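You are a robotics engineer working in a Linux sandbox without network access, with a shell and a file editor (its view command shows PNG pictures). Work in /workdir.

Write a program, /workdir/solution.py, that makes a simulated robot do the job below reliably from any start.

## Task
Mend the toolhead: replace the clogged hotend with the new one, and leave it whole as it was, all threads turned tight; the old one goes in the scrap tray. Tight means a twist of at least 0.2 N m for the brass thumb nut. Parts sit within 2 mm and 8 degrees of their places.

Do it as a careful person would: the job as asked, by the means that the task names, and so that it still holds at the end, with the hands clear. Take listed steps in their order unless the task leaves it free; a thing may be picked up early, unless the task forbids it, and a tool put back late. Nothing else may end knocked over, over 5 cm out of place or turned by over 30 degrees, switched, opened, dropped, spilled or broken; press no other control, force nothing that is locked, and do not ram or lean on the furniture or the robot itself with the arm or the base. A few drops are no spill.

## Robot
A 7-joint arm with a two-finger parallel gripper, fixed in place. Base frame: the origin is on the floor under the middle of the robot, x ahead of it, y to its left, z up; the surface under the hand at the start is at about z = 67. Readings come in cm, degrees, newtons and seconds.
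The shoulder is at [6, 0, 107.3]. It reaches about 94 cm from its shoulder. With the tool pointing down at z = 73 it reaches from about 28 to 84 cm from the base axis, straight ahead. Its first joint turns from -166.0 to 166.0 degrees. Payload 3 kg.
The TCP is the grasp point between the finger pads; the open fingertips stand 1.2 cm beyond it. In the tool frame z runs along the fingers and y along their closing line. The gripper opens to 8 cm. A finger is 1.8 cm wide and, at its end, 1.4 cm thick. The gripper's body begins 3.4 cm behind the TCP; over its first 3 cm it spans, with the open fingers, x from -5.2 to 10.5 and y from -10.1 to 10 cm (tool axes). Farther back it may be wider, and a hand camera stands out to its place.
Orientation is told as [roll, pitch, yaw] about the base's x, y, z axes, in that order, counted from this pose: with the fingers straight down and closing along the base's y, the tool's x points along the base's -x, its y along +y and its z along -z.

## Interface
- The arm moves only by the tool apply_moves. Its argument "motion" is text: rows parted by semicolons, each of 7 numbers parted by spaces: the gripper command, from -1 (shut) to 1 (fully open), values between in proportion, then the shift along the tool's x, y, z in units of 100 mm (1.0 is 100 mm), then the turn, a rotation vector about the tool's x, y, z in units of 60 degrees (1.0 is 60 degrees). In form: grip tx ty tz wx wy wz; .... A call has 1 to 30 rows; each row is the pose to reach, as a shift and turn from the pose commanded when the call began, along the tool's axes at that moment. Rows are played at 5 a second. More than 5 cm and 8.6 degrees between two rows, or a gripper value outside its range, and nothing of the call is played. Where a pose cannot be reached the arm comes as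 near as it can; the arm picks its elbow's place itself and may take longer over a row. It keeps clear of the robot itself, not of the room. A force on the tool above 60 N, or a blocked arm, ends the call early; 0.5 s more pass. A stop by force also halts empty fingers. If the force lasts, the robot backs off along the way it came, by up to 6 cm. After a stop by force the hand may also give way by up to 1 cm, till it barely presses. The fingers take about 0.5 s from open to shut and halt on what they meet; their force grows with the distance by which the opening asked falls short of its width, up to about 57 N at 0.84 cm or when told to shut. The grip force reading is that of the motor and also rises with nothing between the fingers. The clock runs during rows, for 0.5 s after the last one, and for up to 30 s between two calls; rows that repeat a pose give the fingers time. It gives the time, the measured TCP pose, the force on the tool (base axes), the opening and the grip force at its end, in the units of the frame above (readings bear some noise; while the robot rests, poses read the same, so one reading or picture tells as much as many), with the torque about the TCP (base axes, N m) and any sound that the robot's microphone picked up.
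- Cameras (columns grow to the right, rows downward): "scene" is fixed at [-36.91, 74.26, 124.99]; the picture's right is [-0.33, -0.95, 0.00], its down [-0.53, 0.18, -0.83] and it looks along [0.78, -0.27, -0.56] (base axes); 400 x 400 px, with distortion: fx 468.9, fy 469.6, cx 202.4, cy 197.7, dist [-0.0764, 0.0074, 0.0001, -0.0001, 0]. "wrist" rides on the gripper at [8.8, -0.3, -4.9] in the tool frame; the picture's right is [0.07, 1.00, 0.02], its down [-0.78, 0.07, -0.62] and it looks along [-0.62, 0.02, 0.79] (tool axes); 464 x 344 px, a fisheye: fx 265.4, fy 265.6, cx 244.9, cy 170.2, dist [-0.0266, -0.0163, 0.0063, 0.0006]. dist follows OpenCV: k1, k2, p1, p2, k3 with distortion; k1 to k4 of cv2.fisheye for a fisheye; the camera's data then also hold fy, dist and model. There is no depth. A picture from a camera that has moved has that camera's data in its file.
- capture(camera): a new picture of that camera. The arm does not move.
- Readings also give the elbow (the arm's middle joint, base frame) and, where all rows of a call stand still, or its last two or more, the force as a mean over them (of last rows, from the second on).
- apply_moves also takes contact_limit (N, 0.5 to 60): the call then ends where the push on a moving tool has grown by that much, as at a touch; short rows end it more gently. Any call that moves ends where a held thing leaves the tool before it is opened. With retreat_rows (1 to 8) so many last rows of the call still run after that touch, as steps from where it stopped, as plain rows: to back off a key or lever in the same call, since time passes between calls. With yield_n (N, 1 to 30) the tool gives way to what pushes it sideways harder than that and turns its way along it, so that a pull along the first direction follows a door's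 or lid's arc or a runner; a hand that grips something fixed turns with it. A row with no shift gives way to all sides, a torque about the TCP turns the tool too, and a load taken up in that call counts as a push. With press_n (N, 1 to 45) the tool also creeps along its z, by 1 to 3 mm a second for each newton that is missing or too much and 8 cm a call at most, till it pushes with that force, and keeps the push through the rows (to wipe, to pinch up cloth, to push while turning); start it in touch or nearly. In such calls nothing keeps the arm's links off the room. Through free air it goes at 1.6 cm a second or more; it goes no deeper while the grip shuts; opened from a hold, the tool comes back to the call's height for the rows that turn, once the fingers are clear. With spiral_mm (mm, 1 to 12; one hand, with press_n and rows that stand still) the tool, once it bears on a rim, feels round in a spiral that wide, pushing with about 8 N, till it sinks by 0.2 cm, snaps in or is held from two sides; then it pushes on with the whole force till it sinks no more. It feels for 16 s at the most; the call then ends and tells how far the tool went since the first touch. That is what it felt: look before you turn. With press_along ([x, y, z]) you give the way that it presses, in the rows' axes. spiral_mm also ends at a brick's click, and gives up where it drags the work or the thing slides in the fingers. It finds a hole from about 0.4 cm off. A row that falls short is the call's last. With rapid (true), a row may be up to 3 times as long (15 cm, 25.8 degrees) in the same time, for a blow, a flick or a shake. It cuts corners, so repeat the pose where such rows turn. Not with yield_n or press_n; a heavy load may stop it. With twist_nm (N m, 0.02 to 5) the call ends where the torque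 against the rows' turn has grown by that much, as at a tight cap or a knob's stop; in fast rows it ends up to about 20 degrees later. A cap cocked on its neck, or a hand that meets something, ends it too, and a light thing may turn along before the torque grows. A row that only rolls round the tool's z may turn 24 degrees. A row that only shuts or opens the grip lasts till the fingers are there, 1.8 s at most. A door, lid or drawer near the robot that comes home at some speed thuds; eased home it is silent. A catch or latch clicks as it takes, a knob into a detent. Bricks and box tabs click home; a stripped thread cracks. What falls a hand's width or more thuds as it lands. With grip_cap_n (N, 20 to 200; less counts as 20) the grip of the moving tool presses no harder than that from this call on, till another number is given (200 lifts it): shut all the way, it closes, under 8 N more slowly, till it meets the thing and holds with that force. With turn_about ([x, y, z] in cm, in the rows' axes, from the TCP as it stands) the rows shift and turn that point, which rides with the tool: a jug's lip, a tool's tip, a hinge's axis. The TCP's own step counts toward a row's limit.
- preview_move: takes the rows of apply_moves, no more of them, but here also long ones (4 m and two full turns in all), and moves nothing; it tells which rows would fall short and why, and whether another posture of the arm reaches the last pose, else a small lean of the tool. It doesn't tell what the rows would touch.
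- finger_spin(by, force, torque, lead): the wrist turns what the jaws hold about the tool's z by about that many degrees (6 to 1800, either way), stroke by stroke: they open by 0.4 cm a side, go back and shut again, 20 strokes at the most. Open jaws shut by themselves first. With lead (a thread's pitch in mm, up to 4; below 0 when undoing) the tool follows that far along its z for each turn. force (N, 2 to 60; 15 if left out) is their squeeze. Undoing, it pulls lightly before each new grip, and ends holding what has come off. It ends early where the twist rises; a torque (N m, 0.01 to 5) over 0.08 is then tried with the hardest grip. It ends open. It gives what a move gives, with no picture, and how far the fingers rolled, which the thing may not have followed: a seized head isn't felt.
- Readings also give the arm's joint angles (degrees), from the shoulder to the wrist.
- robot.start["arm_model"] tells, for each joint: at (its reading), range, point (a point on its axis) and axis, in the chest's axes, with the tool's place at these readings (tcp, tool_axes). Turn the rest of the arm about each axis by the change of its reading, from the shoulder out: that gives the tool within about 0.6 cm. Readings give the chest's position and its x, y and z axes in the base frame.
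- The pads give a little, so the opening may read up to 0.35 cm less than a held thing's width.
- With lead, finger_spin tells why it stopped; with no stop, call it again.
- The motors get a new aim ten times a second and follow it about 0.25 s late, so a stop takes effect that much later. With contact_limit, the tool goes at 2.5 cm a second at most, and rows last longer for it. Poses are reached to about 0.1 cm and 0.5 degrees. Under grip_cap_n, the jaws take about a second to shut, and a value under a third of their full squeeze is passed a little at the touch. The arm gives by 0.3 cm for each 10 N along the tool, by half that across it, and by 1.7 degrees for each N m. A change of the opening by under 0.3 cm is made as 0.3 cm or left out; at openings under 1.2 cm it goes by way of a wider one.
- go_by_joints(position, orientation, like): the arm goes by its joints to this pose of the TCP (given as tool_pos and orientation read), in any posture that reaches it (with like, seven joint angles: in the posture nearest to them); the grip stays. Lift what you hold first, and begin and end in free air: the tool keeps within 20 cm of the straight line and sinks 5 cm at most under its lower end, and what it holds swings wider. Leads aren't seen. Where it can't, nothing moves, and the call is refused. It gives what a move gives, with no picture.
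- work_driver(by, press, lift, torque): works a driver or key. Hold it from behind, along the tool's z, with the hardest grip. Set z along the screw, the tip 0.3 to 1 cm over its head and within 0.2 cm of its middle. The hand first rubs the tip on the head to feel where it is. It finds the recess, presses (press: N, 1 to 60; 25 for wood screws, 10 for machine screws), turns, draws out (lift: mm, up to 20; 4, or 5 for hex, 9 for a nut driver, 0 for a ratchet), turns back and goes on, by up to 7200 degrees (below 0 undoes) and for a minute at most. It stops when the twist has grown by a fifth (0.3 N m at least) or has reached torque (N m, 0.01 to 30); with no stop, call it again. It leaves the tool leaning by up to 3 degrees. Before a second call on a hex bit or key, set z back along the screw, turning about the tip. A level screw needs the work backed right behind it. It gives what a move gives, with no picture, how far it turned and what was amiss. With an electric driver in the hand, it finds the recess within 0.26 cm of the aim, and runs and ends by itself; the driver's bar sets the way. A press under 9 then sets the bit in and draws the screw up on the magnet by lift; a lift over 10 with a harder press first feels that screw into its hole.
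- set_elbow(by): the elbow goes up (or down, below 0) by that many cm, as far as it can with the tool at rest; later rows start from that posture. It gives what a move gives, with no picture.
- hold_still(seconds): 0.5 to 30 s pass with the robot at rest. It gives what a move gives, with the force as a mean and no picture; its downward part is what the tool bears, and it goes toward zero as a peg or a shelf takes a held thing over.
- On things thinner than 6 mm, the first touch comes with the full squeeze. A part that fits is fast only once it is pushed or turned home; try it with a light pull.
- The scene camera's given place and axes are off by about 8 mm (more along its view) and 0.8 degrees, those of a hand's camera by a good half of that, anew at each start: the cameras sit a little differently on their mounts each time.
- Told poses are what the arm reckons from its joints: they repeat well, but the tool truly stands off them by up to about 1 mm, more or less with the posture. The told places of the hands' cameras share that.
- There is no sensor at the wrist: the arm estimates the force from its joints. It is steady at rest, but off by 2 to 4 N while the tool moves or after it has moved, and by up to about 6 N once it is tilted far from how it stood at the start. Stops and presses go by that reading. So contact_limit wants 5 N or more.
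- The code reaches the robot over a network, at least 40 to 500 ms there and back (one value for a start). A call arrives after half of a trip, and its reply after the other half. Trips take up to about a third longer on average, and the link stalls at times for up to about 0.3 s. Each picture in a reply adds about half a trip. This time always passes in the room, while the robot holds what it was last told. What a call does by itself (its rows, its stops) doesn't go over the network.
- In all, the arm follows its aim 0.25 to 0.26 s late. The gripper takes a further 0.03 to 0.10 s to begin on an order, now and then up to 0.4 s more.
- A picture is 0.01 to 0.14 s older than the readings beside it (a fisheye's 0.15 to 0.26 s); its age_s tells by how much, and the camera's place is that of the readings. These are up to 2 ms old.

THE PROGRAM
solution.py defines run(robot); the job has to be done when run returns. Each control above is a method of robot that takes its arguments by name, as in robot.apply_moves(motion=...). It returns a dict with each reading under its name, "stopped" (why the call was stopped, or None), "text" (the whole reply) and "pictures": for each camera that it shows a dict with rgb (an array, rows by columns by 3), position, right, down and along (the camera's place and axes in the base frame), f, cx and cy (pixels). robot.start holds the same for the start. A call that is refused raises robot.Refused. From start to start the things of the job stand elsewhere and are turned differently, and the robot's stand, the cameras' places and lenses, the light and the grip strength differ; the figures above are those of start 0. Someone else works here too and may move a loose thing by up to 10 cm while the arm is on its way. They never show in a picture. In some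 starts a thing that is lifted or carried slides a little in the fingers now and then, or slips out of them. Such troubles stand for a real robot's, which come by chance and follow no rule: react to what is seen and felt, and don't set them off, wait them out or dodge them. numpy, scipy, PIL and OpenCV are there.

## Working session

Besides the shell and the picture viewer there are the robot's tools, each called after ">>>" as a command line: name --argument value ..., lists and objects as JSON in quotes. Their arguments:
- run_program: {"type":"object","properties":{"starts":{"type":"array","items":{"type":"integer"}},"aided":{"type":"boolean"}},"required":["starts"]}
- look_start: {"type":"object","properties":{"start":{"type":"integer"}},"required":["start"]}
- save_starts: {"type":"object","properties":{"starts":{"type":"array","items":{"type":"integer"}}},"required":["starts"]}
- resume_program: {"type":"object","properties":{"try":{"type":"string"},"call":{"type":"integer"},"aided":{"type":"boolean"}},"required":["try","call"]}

Start 0 reads:
time_s: 0.0
tool_pos: [23.51, 36.06, 98.2]
orientation: [0.1, 0.0, 0.0]
wrist_force: [0.3, 0.2, -0.2]
torque: [-0.04, 0.03, -0.01]
grip_width: 7.99
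grasp_force: 0.1
joint angles: [62.8, -18.0, 1.3, 152.5, 0.6, 45.5, 63.6]
elbow: [5.0, -1.61, 139.9]
chest position: [-0.01, -0.01, 107.28]
chest axes: [[1.0, 0.0003, 0.0], [-0.0003, 1.0, 0.0], [0.0, 0.0, 1.0]]
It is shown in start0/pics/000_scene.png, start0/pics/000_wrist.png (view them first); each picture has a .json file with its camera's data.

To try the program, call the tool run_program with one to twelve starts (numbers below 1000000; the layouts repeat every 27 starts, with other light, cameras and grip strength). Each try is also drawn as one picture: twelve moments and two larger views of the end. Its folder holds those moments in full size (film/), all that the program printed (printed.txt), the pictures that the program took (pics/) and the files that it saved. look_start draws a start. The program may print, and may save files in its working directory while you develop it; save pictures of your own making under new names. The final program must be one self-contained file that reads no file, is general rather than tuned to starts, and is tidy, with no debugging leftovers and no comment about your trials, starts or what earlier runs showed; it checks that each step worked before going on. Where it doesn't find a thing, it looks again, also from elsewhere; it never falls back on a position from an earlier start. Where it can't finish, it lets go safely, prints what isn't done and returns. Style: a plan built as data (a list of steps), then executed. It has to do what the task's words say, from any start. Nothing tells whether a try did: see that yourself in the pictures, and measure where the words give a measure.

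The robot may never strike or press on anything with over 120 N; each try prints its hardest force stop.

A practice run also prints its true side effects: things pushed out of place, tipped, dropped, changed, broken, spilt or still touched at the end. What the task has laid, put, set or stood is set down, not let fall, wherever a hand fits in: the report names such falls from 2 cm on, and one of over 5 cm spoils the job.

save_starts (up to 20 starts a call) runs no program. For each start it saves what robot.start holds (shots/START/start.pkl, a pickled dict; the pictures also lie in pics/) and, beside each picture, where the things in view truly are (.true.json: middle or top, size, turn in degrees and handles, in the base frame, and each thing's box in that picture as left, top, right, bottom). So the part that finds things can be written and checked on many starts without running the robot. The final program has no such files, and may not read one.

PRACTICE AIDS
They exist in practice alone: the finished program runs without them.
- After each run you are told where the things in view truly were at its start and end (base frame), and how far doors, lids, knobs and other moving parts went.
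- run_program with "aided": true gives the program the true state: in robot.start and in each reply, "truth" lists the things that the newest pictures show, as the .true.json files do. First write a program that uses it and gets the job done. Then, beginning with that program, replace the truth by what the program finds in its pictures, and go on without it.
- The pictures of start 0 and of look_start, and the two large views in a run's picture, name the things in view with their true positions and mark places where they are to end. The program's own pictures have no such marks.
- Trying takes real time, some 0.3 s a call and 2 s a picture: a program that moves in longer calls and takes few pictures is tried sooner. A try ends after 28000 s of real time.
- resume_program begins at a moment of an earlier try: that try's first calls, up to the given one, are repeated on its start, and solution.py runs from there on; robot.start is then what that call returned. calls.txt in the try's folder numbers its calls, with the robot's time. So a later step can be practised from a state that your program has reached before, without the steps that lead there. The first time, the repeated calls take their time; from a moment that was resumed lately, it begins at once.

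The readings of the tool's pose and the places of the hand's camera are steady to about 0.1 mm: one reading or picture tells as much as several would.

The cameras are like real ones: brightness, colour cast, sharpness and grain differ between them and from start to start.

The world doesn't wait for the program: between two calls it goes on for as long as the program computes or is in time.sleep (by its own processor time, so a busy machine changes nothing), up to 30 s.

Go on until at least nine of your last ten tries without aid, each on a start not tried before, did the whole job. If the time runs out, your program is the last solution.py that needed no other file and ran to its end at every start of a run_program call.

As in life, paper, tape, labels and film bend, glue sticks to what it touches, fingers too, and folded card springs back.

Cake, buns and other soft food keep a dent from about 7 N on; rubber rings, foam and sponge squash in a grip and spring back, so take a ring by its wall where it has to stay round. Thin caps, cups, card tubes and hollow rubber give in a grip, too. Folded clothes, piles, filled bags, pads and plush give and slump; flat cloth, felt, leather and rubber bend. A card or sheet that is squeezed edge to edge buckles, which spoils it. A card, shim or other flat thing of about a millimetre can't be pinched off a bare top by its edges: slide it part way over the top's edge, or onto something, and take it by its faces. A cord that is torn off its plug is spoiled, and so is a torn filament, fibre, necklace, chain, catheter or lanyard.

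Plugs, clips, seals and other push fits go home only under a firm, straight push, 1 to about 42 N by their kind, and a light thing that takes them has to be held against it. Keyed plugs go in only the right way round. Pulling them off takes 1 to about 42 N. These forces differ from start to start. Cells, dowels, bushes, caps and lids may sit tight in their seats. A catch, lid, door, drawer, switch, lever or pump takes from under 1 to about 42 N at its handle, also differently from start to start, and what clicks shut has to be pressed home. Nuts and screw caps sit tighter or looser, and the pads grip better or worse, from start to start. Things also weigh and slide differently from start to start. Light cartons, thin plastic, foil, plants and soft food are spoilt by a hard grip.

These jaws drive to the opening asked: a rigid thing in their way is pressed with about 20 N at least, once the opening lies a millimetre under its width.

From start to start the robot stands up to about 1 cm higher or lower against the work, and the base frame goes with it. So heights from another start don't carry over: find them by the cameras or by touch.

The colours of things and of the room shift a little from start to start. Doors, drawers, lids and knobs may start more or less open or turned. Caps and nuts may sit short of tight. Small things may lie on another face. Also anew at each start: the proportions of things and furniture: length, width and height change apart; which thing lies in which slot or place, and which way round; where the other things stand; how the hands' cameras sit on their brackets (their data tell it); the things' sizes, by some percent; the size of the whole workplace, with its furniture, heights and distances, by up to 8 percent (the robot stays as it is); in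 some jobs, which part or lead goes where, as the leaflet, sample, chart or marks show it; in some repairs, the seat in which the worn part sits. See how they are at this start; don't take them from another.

```bash
cd /workdir && ls -laR . | head -50 && cat start0/pics/*.json
```

```text
.:
total 16
drwxr-xr-x  4 agent agent 4096 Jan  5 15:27 .
drwxr-xr-x 22 root  root  4096 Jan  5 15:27 ..
drwxr-xr-x  2 agent agent 4096 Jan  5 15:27 pics
drwxr-xr-x  3 agent agent 4096 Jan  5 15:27 start0

./pics:
total 8
drwxr-xr-x 2 agent agent 4096 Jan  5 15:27 .
drwxr-xr-x 4 agent agent 4096 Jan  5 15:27 ..

./start0:
total 12
drwxr-xr-x 3 agent agent 4096 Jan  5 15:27 .
drwxr-xr-x 4 agent agent 4096 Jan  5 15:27 ..
drwxr-xr-x 2 agent agent 4096 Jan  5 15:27 pics

./start0/pics:
total 508
drwxr-xr-x 2 agent agent   4096 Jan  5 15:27 .
drwxr-xr-x 3 agent agent   4096 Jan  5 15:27 ..
-rw-r--r-- 1 agent agent    276 Jan  1  1970 000_scene.json
-rw-r--r-- 1 agent agent 252035 Jan  1  1970 000_scene.png
-rw-r--r-- 1 agent agent    273 Jan  1  1970 000_wrist.json
-rw-r--r-- 1 agent agent 249061 Jan  1  1970 000_wrist.png
{"position": [-36.91, 74.26, 124.99], "right": [-0.326, -0.9454, 0.0], "down": [-0.5284, 0.1822, -0.8292], "along": [0.7839, -0.2703, -0.5589], "f": 468.9, "cx": 202.4, "cy": 197.7, "fy": 469.6, "dist": [-0.0764, 0.0074, 0.0001, -0.0001, 0], "model": "radial", "age_s": 0.036}{"position": [14.57, 35.77, 103.08], "right": [-0.0665, 0.9975, -0.0239], "down": [0.784, 0.0671, 0.6171], "along": [0.6172, 0.0222, -0.7865], "f": 265.4, "cx": 244.9, "cy": 170.2, "fy": 265.6, "dist": [-0.0266, -0.0163, 0.0063, 0.0006], "model": "fisheye", "age_s": 0.224}
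```

View /workdir/start0/pics/000_scene.png

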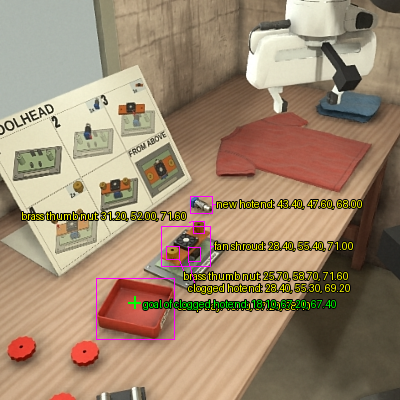

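View /workdir/start0/pics/000_wrist.png

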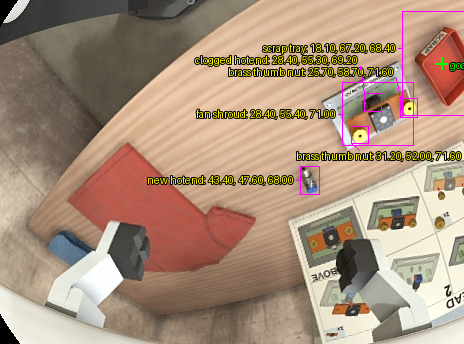

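>>> save_starts --starts '[0,1,2,3,4,5,6,7,8,9,10,11,12,13,14,15,16,17,18,19]'

```text
shots/0: start.pkl, pics/000_scene.true.json, pics/000_wrist.true.json
shots/1: start.pkl, pics/000_scene.true.json, pics/000_wrist.true.json
shots/2: start.pkl, pics/000_scene.true.json, pics/000_wrist.true.json
shots/3: start.pkl, pics/000_scene.true.json, pics/000_wrist.true.json
shots/4: start.pkl, pics/000_scene.true.json, pics/000_wrist.true.json
shots/5: start.pkl, pics/000_scene.true.json, pics/000_wrist.true.json
shots/6: start.pkl, pics/000_scene.true.json, pics/000_wrist.true.json
shots/7: start.pkl, pics/000_scene.true.json, pics/000_wrist.true.json
shots/8: start.pkl, pics/000_scene.true.json, pics/000_wrist.true.json
shots/9: start.pkl, pics/000_scene.true.json, pics/000_wrist.true.json
shots/10: start.pkl, pics/000_scene.true.json, pics/000_wrist.true.json
shots/11: start.pkl, pics/000_scene.true.json, pics/000_wrist.true.json
shots/12: start.pkl, pics/000_scene.true.json, pics/000_wrist.true.json
shots/13: start.pkl, pics/000_scene.true.json, pics/000_wrist.true.json
shots/14: start.pkl, pics/000_scene.true.json, pics/000_wrist.true.json
shots/15: start.pkl, pics/000_scene.true.json, pics/000_wrist.true.json
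shots/16: start.pkl, pics/000_scene.true.json, pics/000_wrist.true.json
shots/17: start.pkl, pics/000_scene.true.json, pics/000_wrist.true.json
shots/18: start.pkl, pics/000_scene.true.json, pics/000_wrist.true.json
shots/19: start.pkl, pics/000_scene.true.json, pics/000_wrist.true.json
```

>>> save_starts --starts '[20,21,22,23,24,25,26]'

```text
shots/20: start.pkl, pics/000_scene.true.json, pics/000_wrist.true.json
shots/21: start.pkl, pics/000_scene.true.json, pics/000_wrist.true.json
shots/22: start.pkl, pics/000_scene.true.json, pics/000_wrist.true.json
shots/23: start.pkl, pics/000_scene.true.json, pics/000_wrist.true.json
shots/24: start.pkl, pics/000_scene.true.json, pics/000_wrist.true.json
shots/25: start.pkl, pics/000_scene.true.json, pics/000_wrist.true.json
shots/26: start.pkl, pics/000_scene.true.json, pics/000_wrist.true.json
```

```bash
cd /workdir && ls shots/0 shots/0/pics; cat shots/0/pics/000_scene.true.json; echo; cat shots/0/pics/000_wrist.true.json; echo; python3 -c "
import pickle
d=pickle.load(open('shots/0/start.pkl','rb'))
for k,v in d.items():
    if k=='pictures':
        for c,p in v.items():
            print(c,{a:(b.shape if hasattr(b,'shape') else b) for a,b in p.items()})
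    else: print(k,repr(v))
"; nproc; free -g; python3 -V; pip list 2>/dev/null
```

```text
shots/0:
pics
start.pkl

shots/0/pics:
000_scene.json
000_scene.png
000_scene.true.json
000_wrist.json
000_wrist.png
000_wrist.true.json
{"time_s": 0.0, "things": [{"name": "new hotend", "centre": [43.4, 47.6, 68.0], "size": [2.0, 5.8, 2.0], "yaw": 121.0, "tilt": 0, "foot_top_z": [67.0, 69.0], "box": [190, 196, 212, 213]}, {"name": "fan shroud", "centre": [28.4, 55.4, 71.0], "size": [10.8, 3.8, 1.4], "yaw": -51.0, "tilt": 0, "foot_top_z": [70.3, 71.7], "box": [161, 226, 210, 266]}, {"name": "brass thumb nut", "centre": [25.7, 58.7, 71.6], "size": [2.2, 2.2, 1.7], "yaw": -51.0, "tilt": 0, "foot_top_z": [70.7, 72.4], "box": [166, 246, 179, 259]}, {"name": "brass thumb nut", "centre": [31.2, 52.0, 71.6], "size": [2.2, 2.2, 1.7], "yaw": -38.0, "tilt": 0, "foot_top_z": [70.8, 72.5], "box": [193, 221, 204, 233]}, {"name": "clogged hotend", "centre": [28.4, 55.3, 69.2], "size": [2.0, 5.8, 2.0], "yaw": -51.0, "tilt": 0, "foot_top_z": [68.3, 70.2], "box": [188, 247, 200, 261]}, {"name": "scrap tray", "top": [18.1, 67.2, 67.4], "size": [8.4, 9.5], "yaw": -33.0}, {"name": "scrap tray", "centre": [18.1, 67.2, 68.4], "size": [9.3, 10.3, 2.7], "yaw": -33.0, "tilt": 0, "foot_top_z": [67.0, 69.8], "box": [96, 278, 174, 339]}]}
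{"time_s": 0.0, "things": [{"name": "new hotend", "centre": [43.4, 47.6, 68.0], "size": [2.0, 5.8, 2.0], "yaw": 121.0, "tilt": 0, "foot_top_z": [67.0, 69.0], "box": [300, 166, 319, 194]}, {"name": "fan shroud", "centre": [28.4, 55.4, 71.0], "size": [10.8, 3.8, 1.4], "yaw": -51.0, "tilt": 0, "foot_top_z": [70.3, 71.7], "box": [342, 82, 413, 145]}, {"name": "brass thumb nut", "centre": [25.7, 58.7, 71.6], "size": [2.2, 2.2, 1.7], "yaw": -51.0, "tilt": 0, "foot_top_z": [70.7, 72.4], "box": [400, 98, 417, 117]}, {"name": "brass thumb nut", "centre": [31.2, 52.0, 71.6], "size": [2.2, 2.2, 1.7], "yaw": -38.0, "tilt": 0, "foot_top_z": [70.8, 72.5], "box": [351, 126, 368, 143]}, {"name": "clogged hotend", "centre": [28.4, 55.3, 69.2], "size": [2.0, 5.8, 2.0], "yaw": -51.0, "tilt": 0, "foot_top_z": [68.3, 70.2], "box": [364, 93, 381, 111]}, {"name": "scrap tray", "top": [18.1, 67.2, 67.4], "size": [8.4, 9.5], "yaw": -33.0}, {"name": "scrap tray", "centre": [18.1, 67.2, 68.4], "size": [9.3, 10.3, 2.7], "yaw": -33.0, "tilt": 0, "foot_top_z": [67.0, 69.8], "box": [402, 11, 484, 115]}]}
stopped None
text 'time_s: 0.0\ntool_pos: [23.51, 36.06, 98.2]\norientation: [0.1, 0.0, 0.0]\nwrist_force: [0.3, 0.2, -0.2]\ntorque: [-0.04, 0.03, -0.01]\ngrip_width: 7.99\ngrasp_force: 0.1\njoint angles: [62.8, -18.0, 1.3, 152.5, 0.6, 45.5, 63.6]\nelbow: [5.0, -1.61, 139.9]\nchest position: [-0.01, -0.01, 107.28]\nchest axes: [[1.0, 0.0003, 0.0], [-0.0003, 1.0, 0.0], [0.0, 0.0, 1.0]]'
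time_s 0.0
tool_pos [23.51, 36.06, 98.2]
orientation [0.1, 0.0, 0.0]
wrist_force [0.3, 0.2, -0.2]
torque [-0.04, 0.03, -0.01]
grip_width 7.99
grasp_force 0.1
joint angles [62.8, -18.0, 1.3, 152.5, 0.6, 45.5, 63.6]
elbow [5.0, -1.61, 139.9]
chest position [-0.01, -0.01, 107.28]
chest axes [[1.0, 0.0003, 0.0], [-0.0003, 1.0, 0.0], [0.0, 0.0, 1.0]]
scene {'position': (3,), 'right': (3,), 'down': (3,), 'along': (3,), 'f': 468.9, 'cx': 202.4, 'cy': 197.7, 'fy': 469.6, 'dist': (5,), 'model': 'radial', 'age_s': 0.036, 'rgb': (400, 400, 3)}
wrist {'position': (3,), 'right': (3,), 'down': (3,), 'along': (3,), 'f': 265.4, 'cx': 244.9, 'cy': 170.2, 'fy': 265.6, 'dist': (4,), 'model': 'fisheye', 'age_s': 0.224, 'rgb': (344, 464, 3)}
arm_model {'at': [62.84, -18.0, 1.28, 152.47, 0.59, 45.46, 63.63], 'range': [[-164.0, 164.0], [-99.0, 99.0], [-164.0, 164.0], [6.0, 174.0], [-164.0, 164.0], [-33.0, 179.0], [-209.0, 119.0]], 'point': [[6.0, 0.0, 0.0], [6.0, 0.0, 0.0], [1.54, -8.69, 30.05], [4.96, -1.63, 32.6], [19.61, 28.15, 11.59], [19.61, 28.15, 11.59], [23.51, 36.05, 0.9]], 'axis': [[0.0, 0.0, 1.0], [-0.8897, 0.4565, 0.0], [-0.1411, -0.275, 0.951], [-0.8992, 0.4375, -0.0069], [0.3166, 0.6396, -0.7005], [-0.896, 0.444, 0.0005], [0.0002, 0.0014, -1.0]], 'slides': [False, False, False, False, False, False, False], 'tcp': [23.52, 36.06, -9.1], 'tool_axes': [[-1.0, -0.0003, -0.0002], [-0.0003, 1.0, 0.0014], [0.0002, 0.0014, -1.0]]}
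2
               total        used        free      shared  buff/cache   available
Mem:               3           0           3           0           0           3
Swap:              0           0           0
Python 3.13.15
```

```bash
cd /workdir && python3 -c "
import numpy,scipy,cv2,PIL;print(numpy.__version__,scipy.__version__,cv2.__version__,PIL.__version__)
import importlib
for m in ['torch','sklearn','matplotlib','numba','mujoco','jax']:
    try: importlib.import_module(m);print(m,'ok')
    except Exception as e: print(m,'no')
"; which gcc g++ cc; python3 - <<'E'
import json,pickle
for s in range(27):
    d=pickle.load(open(f'shots/{s}/start.pkl','rb'))
    print('==',s,d['tool_pos'],d['orientation'],d['pictures']['scene']['position'], d['joint angles'])
    seen=set()
    for c in ['scene','wrist']:
        t=json.load(open(f'shots/{s}/pics/000_{c}.true.json'))['things']
        for x in t:
            k=json.dumps({a:b for a,b in x.items() if a!='box'})
            if k not in seen and 'top' not in x:
                seen.add(k); print('  ',c[0],x['name'],x['centre'],x['size'],x['yaw'],x.get('tilt'),x.get('foot_top_z'))
E
python3 - <<'E'
from PIL import Image
for c,(w,h) in [('scene',(400,400)),('wrist',(464,344))]:
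  for k in range(3):
    im=Image.new('RGB',(w*3,h*3))
    for i in range(9):
        im.paste(Image.open(f'/workdir/shots/{k*9+i}/pics/000_{c}.png'),((i%3)*w,(i//3)*h))
    im.save(f'/tmp/{c}{k}.png')
E
```

```text
2.3.5 1.16.1 4.12.0 12.3.0
torch no
sklearn no
matplotlib no
numba no
mujoco ok
jax no
== 0 [23.51, 36.06, 98.2] [0.1, 0.0, 0.0] [-36.91  74.26 124.99] [62.8, -18.0, 1.3, 152.5, 0.6, 45.5, 63.6]
   s new hotend [43.4, 47.6, 68.0] [2.0, 5.8, 2.0] 121.0 0 [67.0, 69.0]
   s fan shroud [28.4, 55.4, 71.0] [10.8, 3.8, 1.4] -51.0 0 [70.3, 71.7]
   s brass thumb nut [25.7, 58.7, 71.6] [2.2, 2.2, 1.7] -51.0 0 [70.7, 72.4]
   s brass thumb nut [31.2, 52.0, 71.6] [2.2, 2.2, 1.7] -38.0 0 [70.8, 72.5]
   s clogged hotend [28.4, 55.3, 69.2] [2.0, 5.8, 2.0] -51.0 0 [68.3, 70.2]
   s scrap tray [18.1, 67.2, 68.4] [9.3, 10.3, 2.7] -33.0 0 [67.0, 69.8]
== 1 [44.73, 29.33, 97.51] [0.0, 0.0, 0.1] [-51.98  65.35 177.17] [36.5, -2.9, 0.6, 137.5, 0.0, 45.4, 37.0]
   s new hotend [11.9, 51.4, 69.1] [2.2, 6.5, 2.2] -130.0 0 [68.0, 70.2]
   s fan shroud [25.8, 59.7, 72.5] [12.1, 4.3, 1.6] -47.0 0 [71.7, 73.2]
   s brass thumb nut [22.5, 63.2, 73.1] [2.4, 2.4, 1.9] -47.0 0 [72.2, 74.0]
   s brass thumb nut [29.1, 56.1, 73.1] [2.4, 2.4, 1.9] 71.0 0 [72.2, 74.0]
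   s clogged hotend [25.8, 59.6, 70.5] [2.2, 6.5, 2.2] -47.0 0 [69.4, 71.6]which: no gcc in (/usr/local/sbin:/usr/local/bin:/usr/sbin:/usr/bin:/sbin:/bin)
which: no g++ in (/usr/local/sbin:/usr/local/bin:/usr/sbin:/usr/bin:/sbin:/bin)
which: no cc in (/usr/local/sbin:/usr/local/bin:/usr/sbin:/usr/bin:/sbin:/bin)
Traceback (most recent call last):
  File "<stdin>", line 11, in <module>
KeyError: 'size'
```

View /tmp/scene0.png

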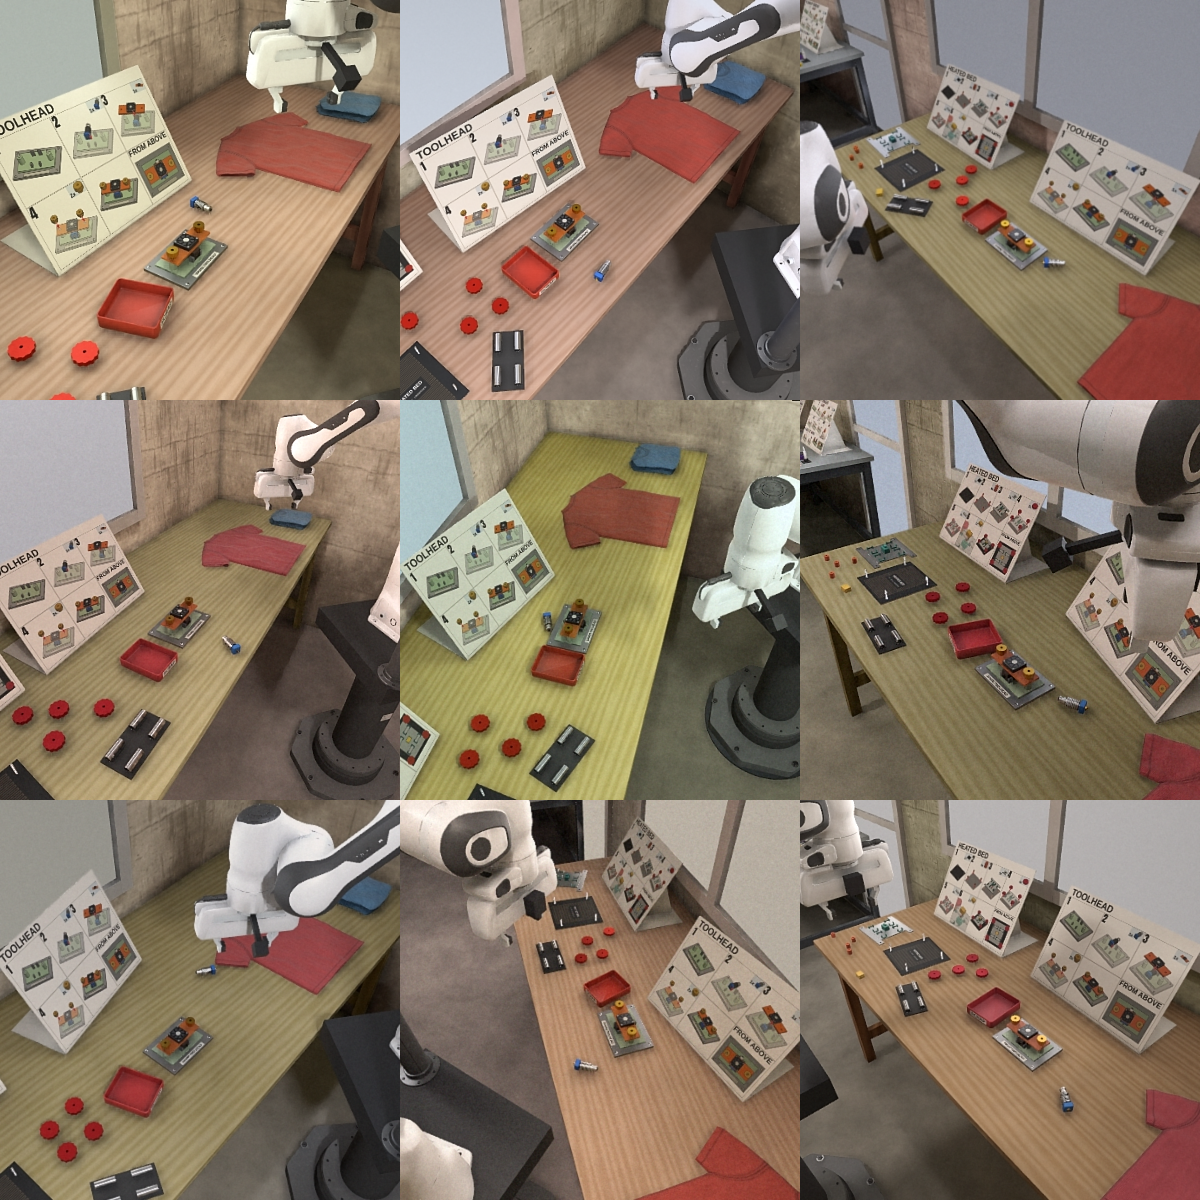

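View /tmp/wrist0.png

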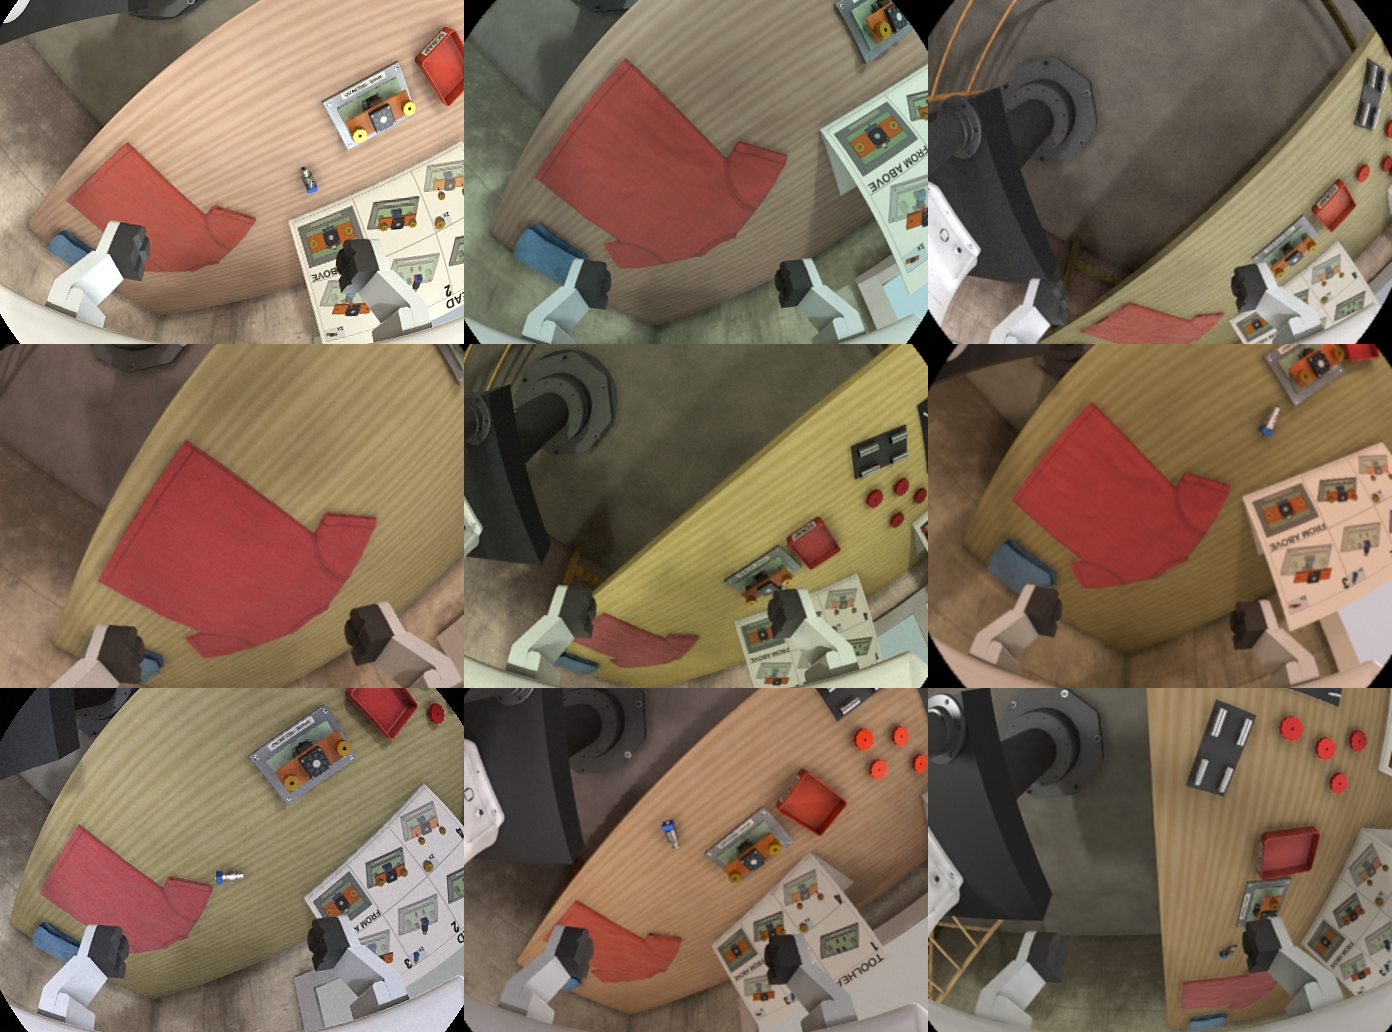

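```bash
cd /workdir && python3 - <<'E'
import json,pickle,numpy as np
for s in range(27):
    d=pickle.load(open(f'shots/{s}/start.pkl','rb'))
    w=d['pictures']['wrist']
    print('==',s,d['tool_pos'],d['orientation'],d['pictures']['scene']['position'],d['chest position'], round(w['f']),w['rgb'].shape,d['joint angles'][6])
    seen=set()
    o=[]
    for c in ['scene','wrist']:
        t=json.load(open(f'shots/{s}/pics/000_{c}.true.json'))['things']
        for x in t:
            k=json.dumps({a:b for a,b in x.items() if a!='box'})
            if k not in seen and 'top' not in x and 'size' in x and x['name'] in('new hotend','fan shroud','scrap tray'):
                seen.add(k); o.append(f"{x['name'][:3]} {x['centre']} {x['size']} {x['yaw']} t{x.get('tilt')}")
    print('   ',' | '.join(o))
E
cat shots/1/pics/000_scene.true.json
```

```text
== 0 [23.51, 36.06, 98.2] [0.1, 0.0, 0.0] [-36.91  74.26 124.99] [-0.01, -0.01, 107.28] 265 (344, 464, 3) 63.6
    new [43.4, 47.6, 68.0] [2.0, 5.8, 2.0] 121.0 t0 | fan [28.4, 55.4, 71.0] [10.8, 3.8, 1.4] -51.0 t0 | scr [18.1, 67.2, 68.4] [9.3, 10.3, 2.7] -33.0 t0
== 1 [44.73, 29.33, 97.51] [0.0, 0.0, 0.1] [-51.98  65.35 177.17] [-0.01, 0.01, 107.29] 241 (344, 464, 3) 37.0
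    new [11.9, 51.4, 69.1] [2.2, 6.5, 2.2] -130.0 t0 | fan [25.8, 59.7, 72.5] [12.1, 4.3, 1.6] -47.0 t0
== 2 [-12.17, 41.55, 94.59] [-0.1, 0.0, 0.0] [ 19.19   2.01 146.62] [0.0, -0.01, 107.31] 245 (344, 464, 3) 109.9
    new [29.7, 66.5, 68.3] [2.1, 6.4, 2.1] -89.0 t0 | fan [19.0, 72.9, 71.6] [11.8, 4.2, 1.5] -43.0 t0
== 3 [39.41, 28.3, 101.07] [0.1, -0.1, 0.0] [-61.46  79.84 137.66] [0.0, -0.0, 107.32] 258 (344, 464, 3) 40.1
    new [5.3, 55.1, 74.3] [2.4, 7.1, 2.4] -72.0 t0 | fan [17.9, 67.4, 77.9] [13.1, 4.7, 1.7] -42.0 t0
== 4 [-13.5, 50.24, 101.7] [0.0, 0.0, -0.1] [-57.99 101.2  170.49] [-0.01, -0.0, 107.31] 261 (344, 464, 3) 111.2
    new [26.3, 76.5, 71.1] [2.1, 6.4, 2.1] 75.0 t0 | fan [21.6, 70.5, 74.3] [11.9, 4.2, 1.5] -41.0 t0
== 5 [29.21, 37.95, 102.39] [-0.1, 0.0, 0.1] [ 20.51  -5.94 131.36] [-0.0, -0.0, 107.31] 246 (344, 464, 3) 58.3
    new [25.3, 56.0, 68.7] [2.0, 5.9, 2.0] 75.0 t0 | fan [13.3, 61.6, 71.7] [10.9, 3.9, 1.4] -44.0 t0
== 6 [19.97, 42.49, 98.39] [-0.1, 0.0, -0.2] [-54.3   67.78 166.25] [0.0, -0.0, 107.32] 245 (344, 464, 3) 71.9
    new [43.4, 44.5, 68.2] [2.0, 6.0, 2.0] 3.0 t0 | fan [19.9, 56.2, 71.3] [11.2, 4.0, 1.4] -50.0 t0 | scr [8.0, 68.2, 68.4] [9.2, 10.9, 2.4] -32.0 t0
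== 7 [-2.06, 42.28, 102.47] [0.0, 0.1, 0.1] [ 3.9940e+01 -5.0000e-02  1.4663e+02] [-0.01, -0.01, 107.28] 256 (344, 464, 3) 83.8
    new [12.9, 39.4, 68.8] [2.0, 6.0, 2.0] -73.0 t0 | fan [15.5, 54.1, 71.9] [11.2, 4.0, 1.4] -42.0 t0 | scr [4.8, 63.7, 69.1] [8.5, 10.8, 2.6] -25.0 t0
== 8 [-5.68, 41.55, 94.66] [0.0, 0.0, 0.0] [ 69.15  16.03 128.09] [-0.01, 0.01, 107.3] 258 (344, 464, 3) 95.7
    new [44.8, 57.8, 64.4] [2.0, 5.9, 2.0] 54.0 t0 | fan [27.5, 63.7, 67.5] [11.0, 3.9, 1.4] -1.0 t0 | scr [13.0, 65.8, 64.7] [9.4, 11.6, 2.5] 5.0 t0
== 9 [-2.58, 40.95, 103.66] [-0.1, 0.0, 0.0] [ 13.37  15.06 156.81] [-0.02, 0.02, 107.31] 258 (344, 464, 3) 87.7
    new [33.7, 54.7, 77.5] [2.4, 7.0, 2.4] 139.0 t0 | fan [10.8, 62.0, 81.1] [13.0, 4.6, 1.7] -41.0 t0 | scr [-0.9, 76.8, 77.7] [9.3, 13.5, 2.9] -33.0 t0
== 10 [27.61, -35.11, 102.07] [0.0, 0.0, 0.0] [ 94.27 101.46 179.89] [-0.02, 0.0, 107.3] 235 (344, 464, 3) -57.8
    new [45.3, -32.4, 73.1] [2.4, 7.1, 2.4] 49.0 t0 | fan [53.7, -17.2, 76.7] [13.1, 4.6, 1.7] -138.0 t0
== 11 [4.94, 41.95, 90.29] [0.1, -0.1, 0.2] [ 27.44 -32.31 150.31] [0.01, -0.01, 107.29] 255 (344, 464, 3) 88.9
    new [39.2, 52.4, 65.4] [2.0, 6.0, 2.0] 97.0 t0 | fan [27.2, 51.5, 68.5] [11.1, 3.9, 1.4] -50.0 t0 | scr [20.4, 63.8, 65.8] [9.4, 11.0, 2.7] -51.0 t0
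== 12 [44.13, 13.22, 96.02] [0.0, 0.0, 0.1] [ 31.71  98.98 143.31] [-0.0, 0.01, 107.3] 246 (344, 464, 3) 19.0
    new [45.1, 48.8, 70.9] [2.3, 6.9, 2.3] 36.0 t0 | fan [59.1, 41.4, 74.4] [12.9, 4.6, 1.7] -89.0 t0
== 13 [20.49, 50.21, 100.46] [0.0, 0.0, -0.1] [-28.87  71.49 146.45] [-0.0, -0.0, 107.3] 253 (344, 464, 3) 74.0
    new [33.2, 47.4, 74.4] [2.4, 7.2, 2.4] 66.0 t0 | fan [22.7, 56.2, 78.1] [13.3, 4.7, 1.7] -48.0 t0 | scr [14.7, 68.4, 74.6] [9.4, 13.4, 2.7] -51.0 t0
== 14 [43.68, 35.06, 98.41] [0.0, 0.0, -0.1] [  5.06 128.08 164.34] [0.01, -0.01, 107.3] 268 (344, 464, 3) 43.0
    new [32.7, 57.6, 71.2] [2.3, 7.0, 2.3] -169.0 t0 | fan [48.0, 47.6, 74.8] [12.9, 4.6, 1.7] -84.0 t0 | scr [47.2, 63.6, 71.5] [8.9, 11.0, 2.9] -97.0 t0
== 15 [44.33, 34.2, 93.38] [0.0, 0.0, 0.0] [-26.46  72.68 134.74] [-0.0, 0.01, 107.32] 253 (344, 464, 3) 41.8
    new [37.7, 71.0, 68.2] [2.0, 6.0, 2.0] 149.0 t0 | fan [28.9, 66.7, 71.2] [11.1, 3.9, 1.4] -43.0 t0
== 16 [-3.48, 42.21, 93.26] [0.0, 0.0, 0.0] [ 30.59   1.07 129.69] [0.0, -0.01, 107.3] 244 (344, 464, 3) 95.6
    new [12.0, 67.2, 67.5] [2.0, 5.9, 2.0] 25.0 t0 | fan [25.8, 66.9, 70.5] [10.9, 3.9, 1.4] -50.0 t0
== 17 [-19.65, 36.04, 107.5] [0.0, 0.0, 0.0] [-49.04  73.68 157.57] [-0.0, 0.02, 107.3] 257 (344, 464, 3) 95.1
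    new [25.4, 66.1, 79.4] [2.3, 6.8, 2.3] -47.0 t0 | fan [17.2, 58.8, 82.8] [12.5, 4.4, 1.6] -46.0 t0
== 18 [22.4, 49.71, 103.37] [-0.1, -0.1, 0.2] [-33.58  76.92 139.21] [0.01, -0.01, 107.3] 235 (344, 464, 3) 71.7
    new [36.4, 70.9, 70.6] [2.2, 6.7, 2.2] -94.0 t0 | fan [26.2, 66.3, 74.0] [12.4, 4.4, 1.6] -45.0 t0 | scr [15.9, 78.5, 70.9] [9.3, 12.4, 2.7] -44.0 t0
== 19 [19.61, 42.46, 103.62] [0.0, 0.0, 0.0] [-32.88  79.75 143.41] [0.01, 0.01, 107.31] 242 (344, 464, 3) 72.1
    new [35.0, 54.3, 74.8] [2.3, 6.9, 2.3] -161.0 t0 | fan [23.5, 64.8, 78.3] [12.8, 4.5, 1.6] -40.0 t0
== 20 [34.19, 43.16, 105.38] [0.0, 0.0, 0.0] [-68.15  62.97 154.56] [0.01, -0.01, 107.29] 266 (344, 464, 3) 56.8
    new [42.8, 60.4, 75.0] [2.2, 6.5, 2.2] -124.0 t0 | fan [30.5, 59.6, 78.3] [12.0, 4.3, 1.6] -47.0 t0
== 21 [41.13, 37.95, 102.0] [-0.1, 0.1, -0.1] [-39.47  58.92 138.27] [-0.01, -0.0, 107.27] 241 (344, 464, 3) 47.3
    new [24.3, 55.1, 68.1] [2.3, 6.8, 2.3] -40.0 t0 | fan [20.4, 69.7, 71.5] [12.5, 4.4, 1.6] -46.0 t0
== 22 [19.07, 38.57, 107.12] [0.0, 0.0, 0.0] [-64.89  36.97 172.23] [0.0, 0.0, 107.29] 261 (344, 464, 3) 70.8
    new [21.1, 56.1, 75.0] [2.4, 7.2, 2.4] 43.0 t0 | fan [20.1, 70.2, 78.6] [13.2, 4.7, 1.7] -46.0 t0
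== 23 [18.49, 41.3, 93.4] [0.0, 0.0, 0.0] [-53.66  84.49 164.46] [0.01, -0.01, 107.3] 260 (344, 464, 3) 73.1
    new [34.0, 43.5, 65.5] [2.0, 6.0, 2.0] 156.0 t0 | fan [24.5, 54.8, 68.5] [11.1, 3.9, 1.4] -48.0 t0 | scr [12.6, 69.1, 65.7] [8.8, 11.2, 2.4] -42.0 t0
== 24 [-13.67, 37.08, 111.95] [-0.1, -0.1, 0.0] [ 19.76 -14.88 133.65] [0.0, 0.02, 107.31] 259 (344, 464, 3) 89.6
    new [39.8, 60.0, 76.5] [2.3, 6.8, 2.3] 114.0 t0 | fan [23.1, 66.3, 80.0] [12.7, 4.5, 1.6] -47.0 t0
== 25 [40.04, 39.15, 101.99] [0.0, 0.0, 0.0] [ 23.23 -17.68 132.  ] [0.0, 0.0, 107.29] 242 (344, 464, 3) 49.0
    new [18.5, 42.9, 67.7] [2.0, 5.8, 2.0] -75.0 t0 | fan [16.1, 64.3, 70.7] [10.8, 3.8, 1.4] -39.0 t0
== 26 [-7.31, 47.96, 113.53] [0.0, 0.0, -0.1] [ 21.71   7.86 158.71] [-0.01, 0.0, 107.31] 248 (344, 464, 3) 94.0
    new [45.2, 51.4, 78.1] [2.4, 7.0, 2.4] 34.0 t0 | fan [33.1, 64.9, 81.7] [13.0, 4.6, 1.7] -50.0 t0
{"time_s": 0.0, "things": [{"name": "new hotend", "centre": [11.9, 51.4, 69.1], "size": [2.2, 6.5, 2.2], "yaw": -130.0, "tilt": 0, "foot_top_z": [68.0, 70.2], "box": [194, 260, 212, 282]}, {"name": "fan shroud", "centre": [25.8, 59.7, 72.5], "size": [12.1, 4.3, 1.6], "yaw": -47.0, "tilt": 0, "foot_top_z": [71.7, 73.2], "box": [143, 207, 185, 242]}, {"name": "brass thumb nut", "centre": [22.5, 63.2, 73.1], "size": [2.4, 2.4, 1.9], "yaw": -47.0, "tilt": 0, "foot_top_z": [72.2, 74.0], "box": [147, 227, 157, 237]}, {"name": "brass thumb nut", "centre": [29.1, 56.1, 73.1], "size": [2.4, 2.4, 1.9], "yaw": 71.0, "tilt": 0, "foot_top_z": [72.2, 74.0], "box": [172, 204, 181, 214]}, {"name": "clogged hotend", "centre": [25.8, 59.6, 70.5], "size": [2.2, 6.5, 2.2], "yaw": -47.0, "tilt": 0, "foot_top_z": [69.4, 71.6], "box": [167, 226, 175, 236]}, {"name": "scrap tray", "top": [13.7, 69.7, 68.4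], "size": [8.3, 11.1], "yaw": -48.0}, {"name": "red t-shirt", "centre": [62.8, 23.2, 68.3], "corners": [[38.3, 20.2, 68.3], [58.4, -1.1, 68.2], [85.3, 13.6, 68.3], [54.6, 46.2, 68.3]], "top_z": 68.8, "own_corners": [[58.4, -1.1, 68.2], [38.3, 20.2, 68.3], [54.6, 46.2, 68.3], [85.3, 13.6, 68.3]], "lies_open": 1.0, "neck": [75.5, 35.2, 68.2], "box": [199, 85, 341, 183]}]}
```

View /tmp/scene1.png

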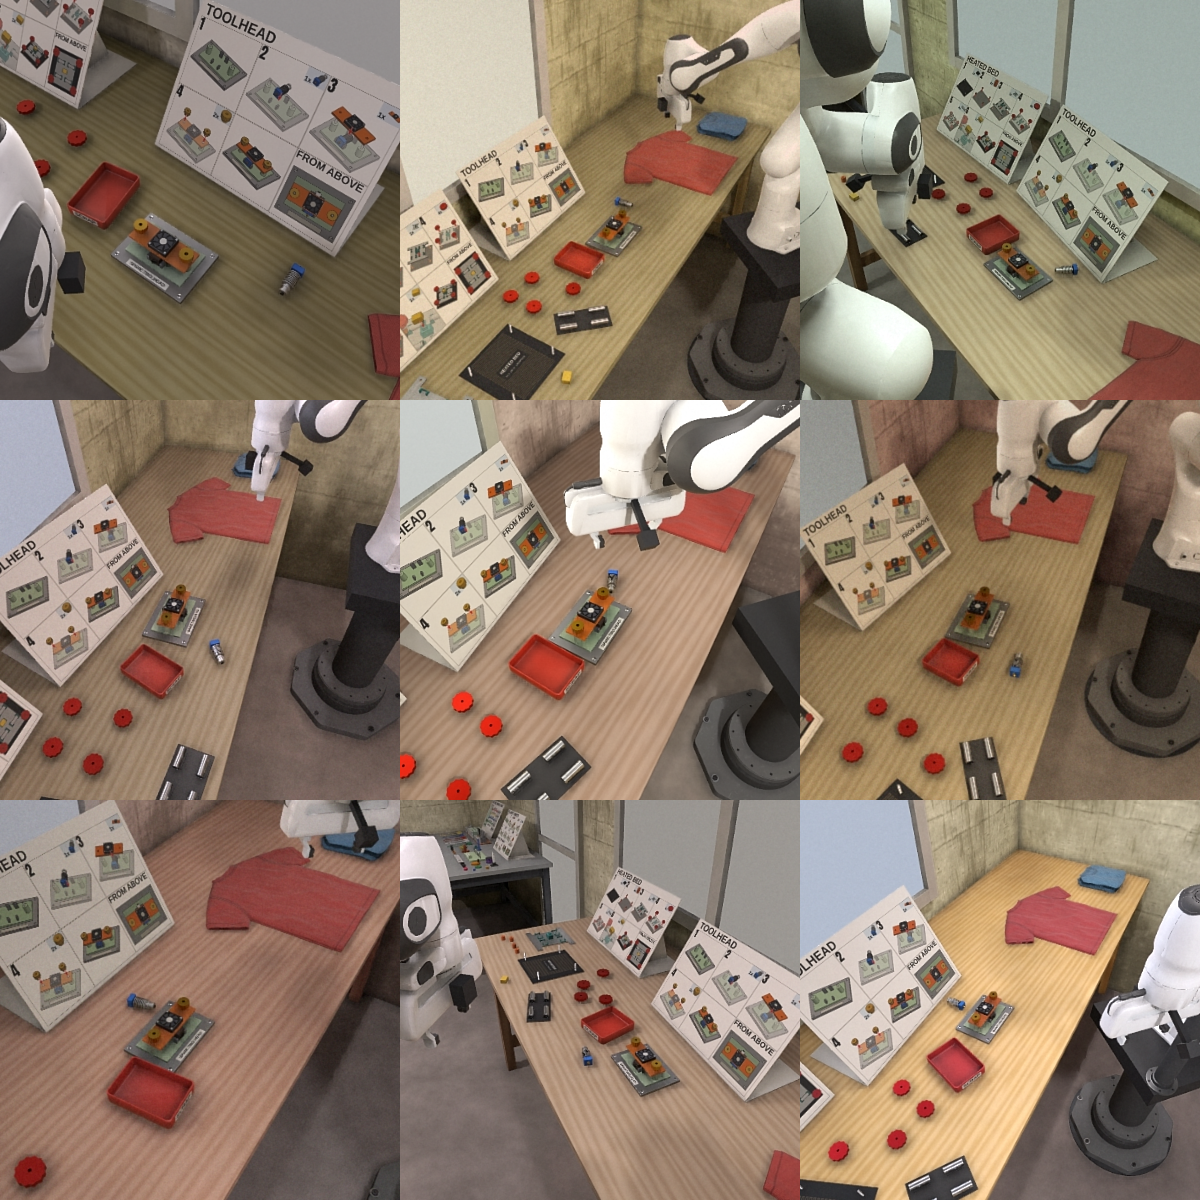

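View /tmp/scene2.png

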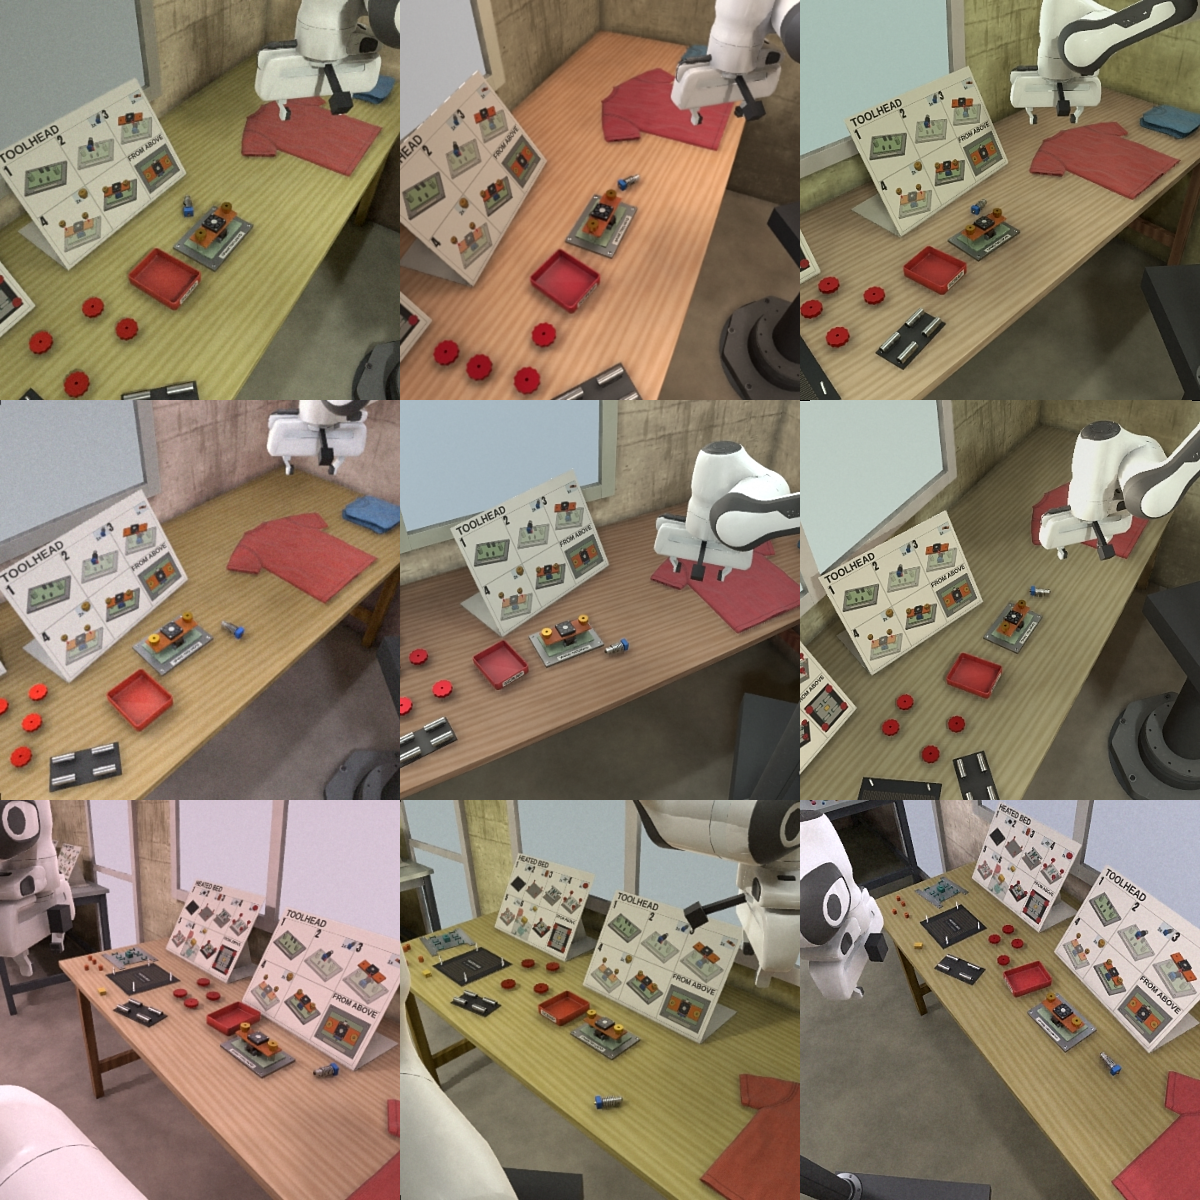

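```bash
mkdir -p /workdir/dev && cd /workdir && cat > dev/base.py <<'E'
import numpy as np, cv2, pickle, json
from scipy.spatial.transform import Rotation as Rot
DOWN = np.diag([-1.0, 1.0, -1.0])
def rot_of(o): return Rot.from_euler('xyz', o, degrees=True).as_matrix() @ DOWN
def down(yaw, tilt=0.0):
    return rot_of([0,0,yaw]) @ Rot.from_euler('y', tilt, degrees=True).as_matrix()
class Arm:
    def __init__(s, robot):
        s.r=robot; s.last=robot.start; s.grip=1.0 if robot.start['grip_width']>7.5 else robot.start['grip_width']/4-1; s.shots=[]
    @property
    def p(s): return np.array(s.last['tool_pos'],float)
    @property
    def R(s): return rot_of(s.last['orientation'])
    def log(s,tag):
        l=s.last
        t=[x for x in l['text'].split('\n') if not x.startswith(('chest','elbow','joint','time_s','tool_pos','orientation','wrist_force','torque','grip_width','grasp_force'))]
        print(tag,'t',l['time_s'],l['tool_pos'],l['orientation'],'F',l['wrist_force'],'T',l['torque'],'w',l['grip_width'],l['grasp_force'],'j7',l['joint angles'][6],'|',l['stopped'],'|',' / '.join(t)[:500], list(l.get('pictures',{})))
    def move(s,p=None,R=None,width=None,step=4.0,tag='move',hold=0,**kw):
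        p0,R0=s.p,s.R
        p=p0 if p is None else np.array(p,float); R=R0 if R is None else R
        if width is not None: s.grip=float(np.clip(width/4-1,-1,1))
        d=R0.T@(p-p0); w=Rot.from_matrix(R0.T@R).as_rotvec(degrees=True)
        n=int(max(1,np.ceil(np.linalg.norm(d)/step),np.ceil(np.linalg.norm(w)/8)))
        rows=[]
        for i in list(range(1,min(n,30)+1))+[n]*hold:
            rows.append(' '.join(f'{v:.5f}' for v in [s.grip,*(d*i/n/10),*(w*i/n/60)]))
        s.last=s.r.apply_moves(motion=';'.join(rows[:30]),**kw)
        s.log(tag)
        if n>30 and not s.last['stopped']: s.move(p,R,step=step,tag=tag,**kw)
        return s.last
    def call(s,name,**kw):
        s.last=getattr(s.r,name)(**kw); s.log(name+str(kw)); return s.last
    def shot(s,tag,cam='wrist'):
        r=s.r.capture(camera=cam)
        pic=dict(r['pictures'][cam]); pic['tag']=tag; pic['truth']=r.get('truth'); pic['p']=s.p; pic['R']=s.R; pic['w']=s.last['grip_width']
        s.shots.append(pic); s.truth=r.get('truth'); s.cap=r
        return pic
    def save(s): pickle.dump(s.shots,open('shots.pkl','wb'))
def things(tr,name): return [t for t in tr if t['name']==name and 'centre' in t]
E
cat dev/base.py > solution.py; cat >> solution.py <<'E'
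def run(robot):
    a=Arm(robot)
    tr=robot.start['truth']; print(tr)
    if isinstance(tr,dict): tr=tr['things']
    sh=things(tr,'fan shroud')[0]; c=np.array(sh['centre']); yaw=sh['yaw']+90
    ex=np.array([np.cos(np.radians(yaw)),np.sin(np.radians(yaw)),0]); ez=np.array([0,0,1.])
    try:
        a.move(c+ez*22-ex*3,down(yaw)); a.shot('leaf'); print({k:v for k,v in a.cap.items() if k not in('pictures','truth')})
        a.move(c+ez*16+ex*4,down(yaw)); a.shot('leaf2')
        a.move(c+ez*8,down(yaw)); a.shot('h8')
        a.move(c+ez*3.5,down(yaw)); a.shot('h3')
        a.move(c+ez*3.5+ex*4,down(yaw)); a.shot('h3')
        a.move(c+ez*4,down(yaw+90)); a.shot('h3')
        a.move(c+ez*4,down(yaw-90)); a.shot('h3')
        a.move(c+ez*4,down(yaw)); 
        a.move(c+ez*4-ex*6,down(yaw)); 
        a.move(c-ez*0-ex*6,down(yaw)); a.shot('low')
        a.move(c+ez*5-ex*6,down(yaw)); 
        h=things(tr,'new hotend')[0]; hc=np.array(h['centre'])
        a.move(hc+ez*8,down(h['yaw']-90)); a.shot('new')
        a.move(hc+ez*1.5,down(h['yaw']-90)); a.shot('new')
        a.move(hc+ez*2.5,down(h['yaw']-90))
        a.move(hc+ez*2.5,down(h['yaw'])); a.shot('new')
        a.move(hc+ez*1,down(h['yaw'])); a.shot('new')
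        a.move(hc+ez*10,down(h['yaw']))
    finally: a.save()
E
```

```text
(no output)
```

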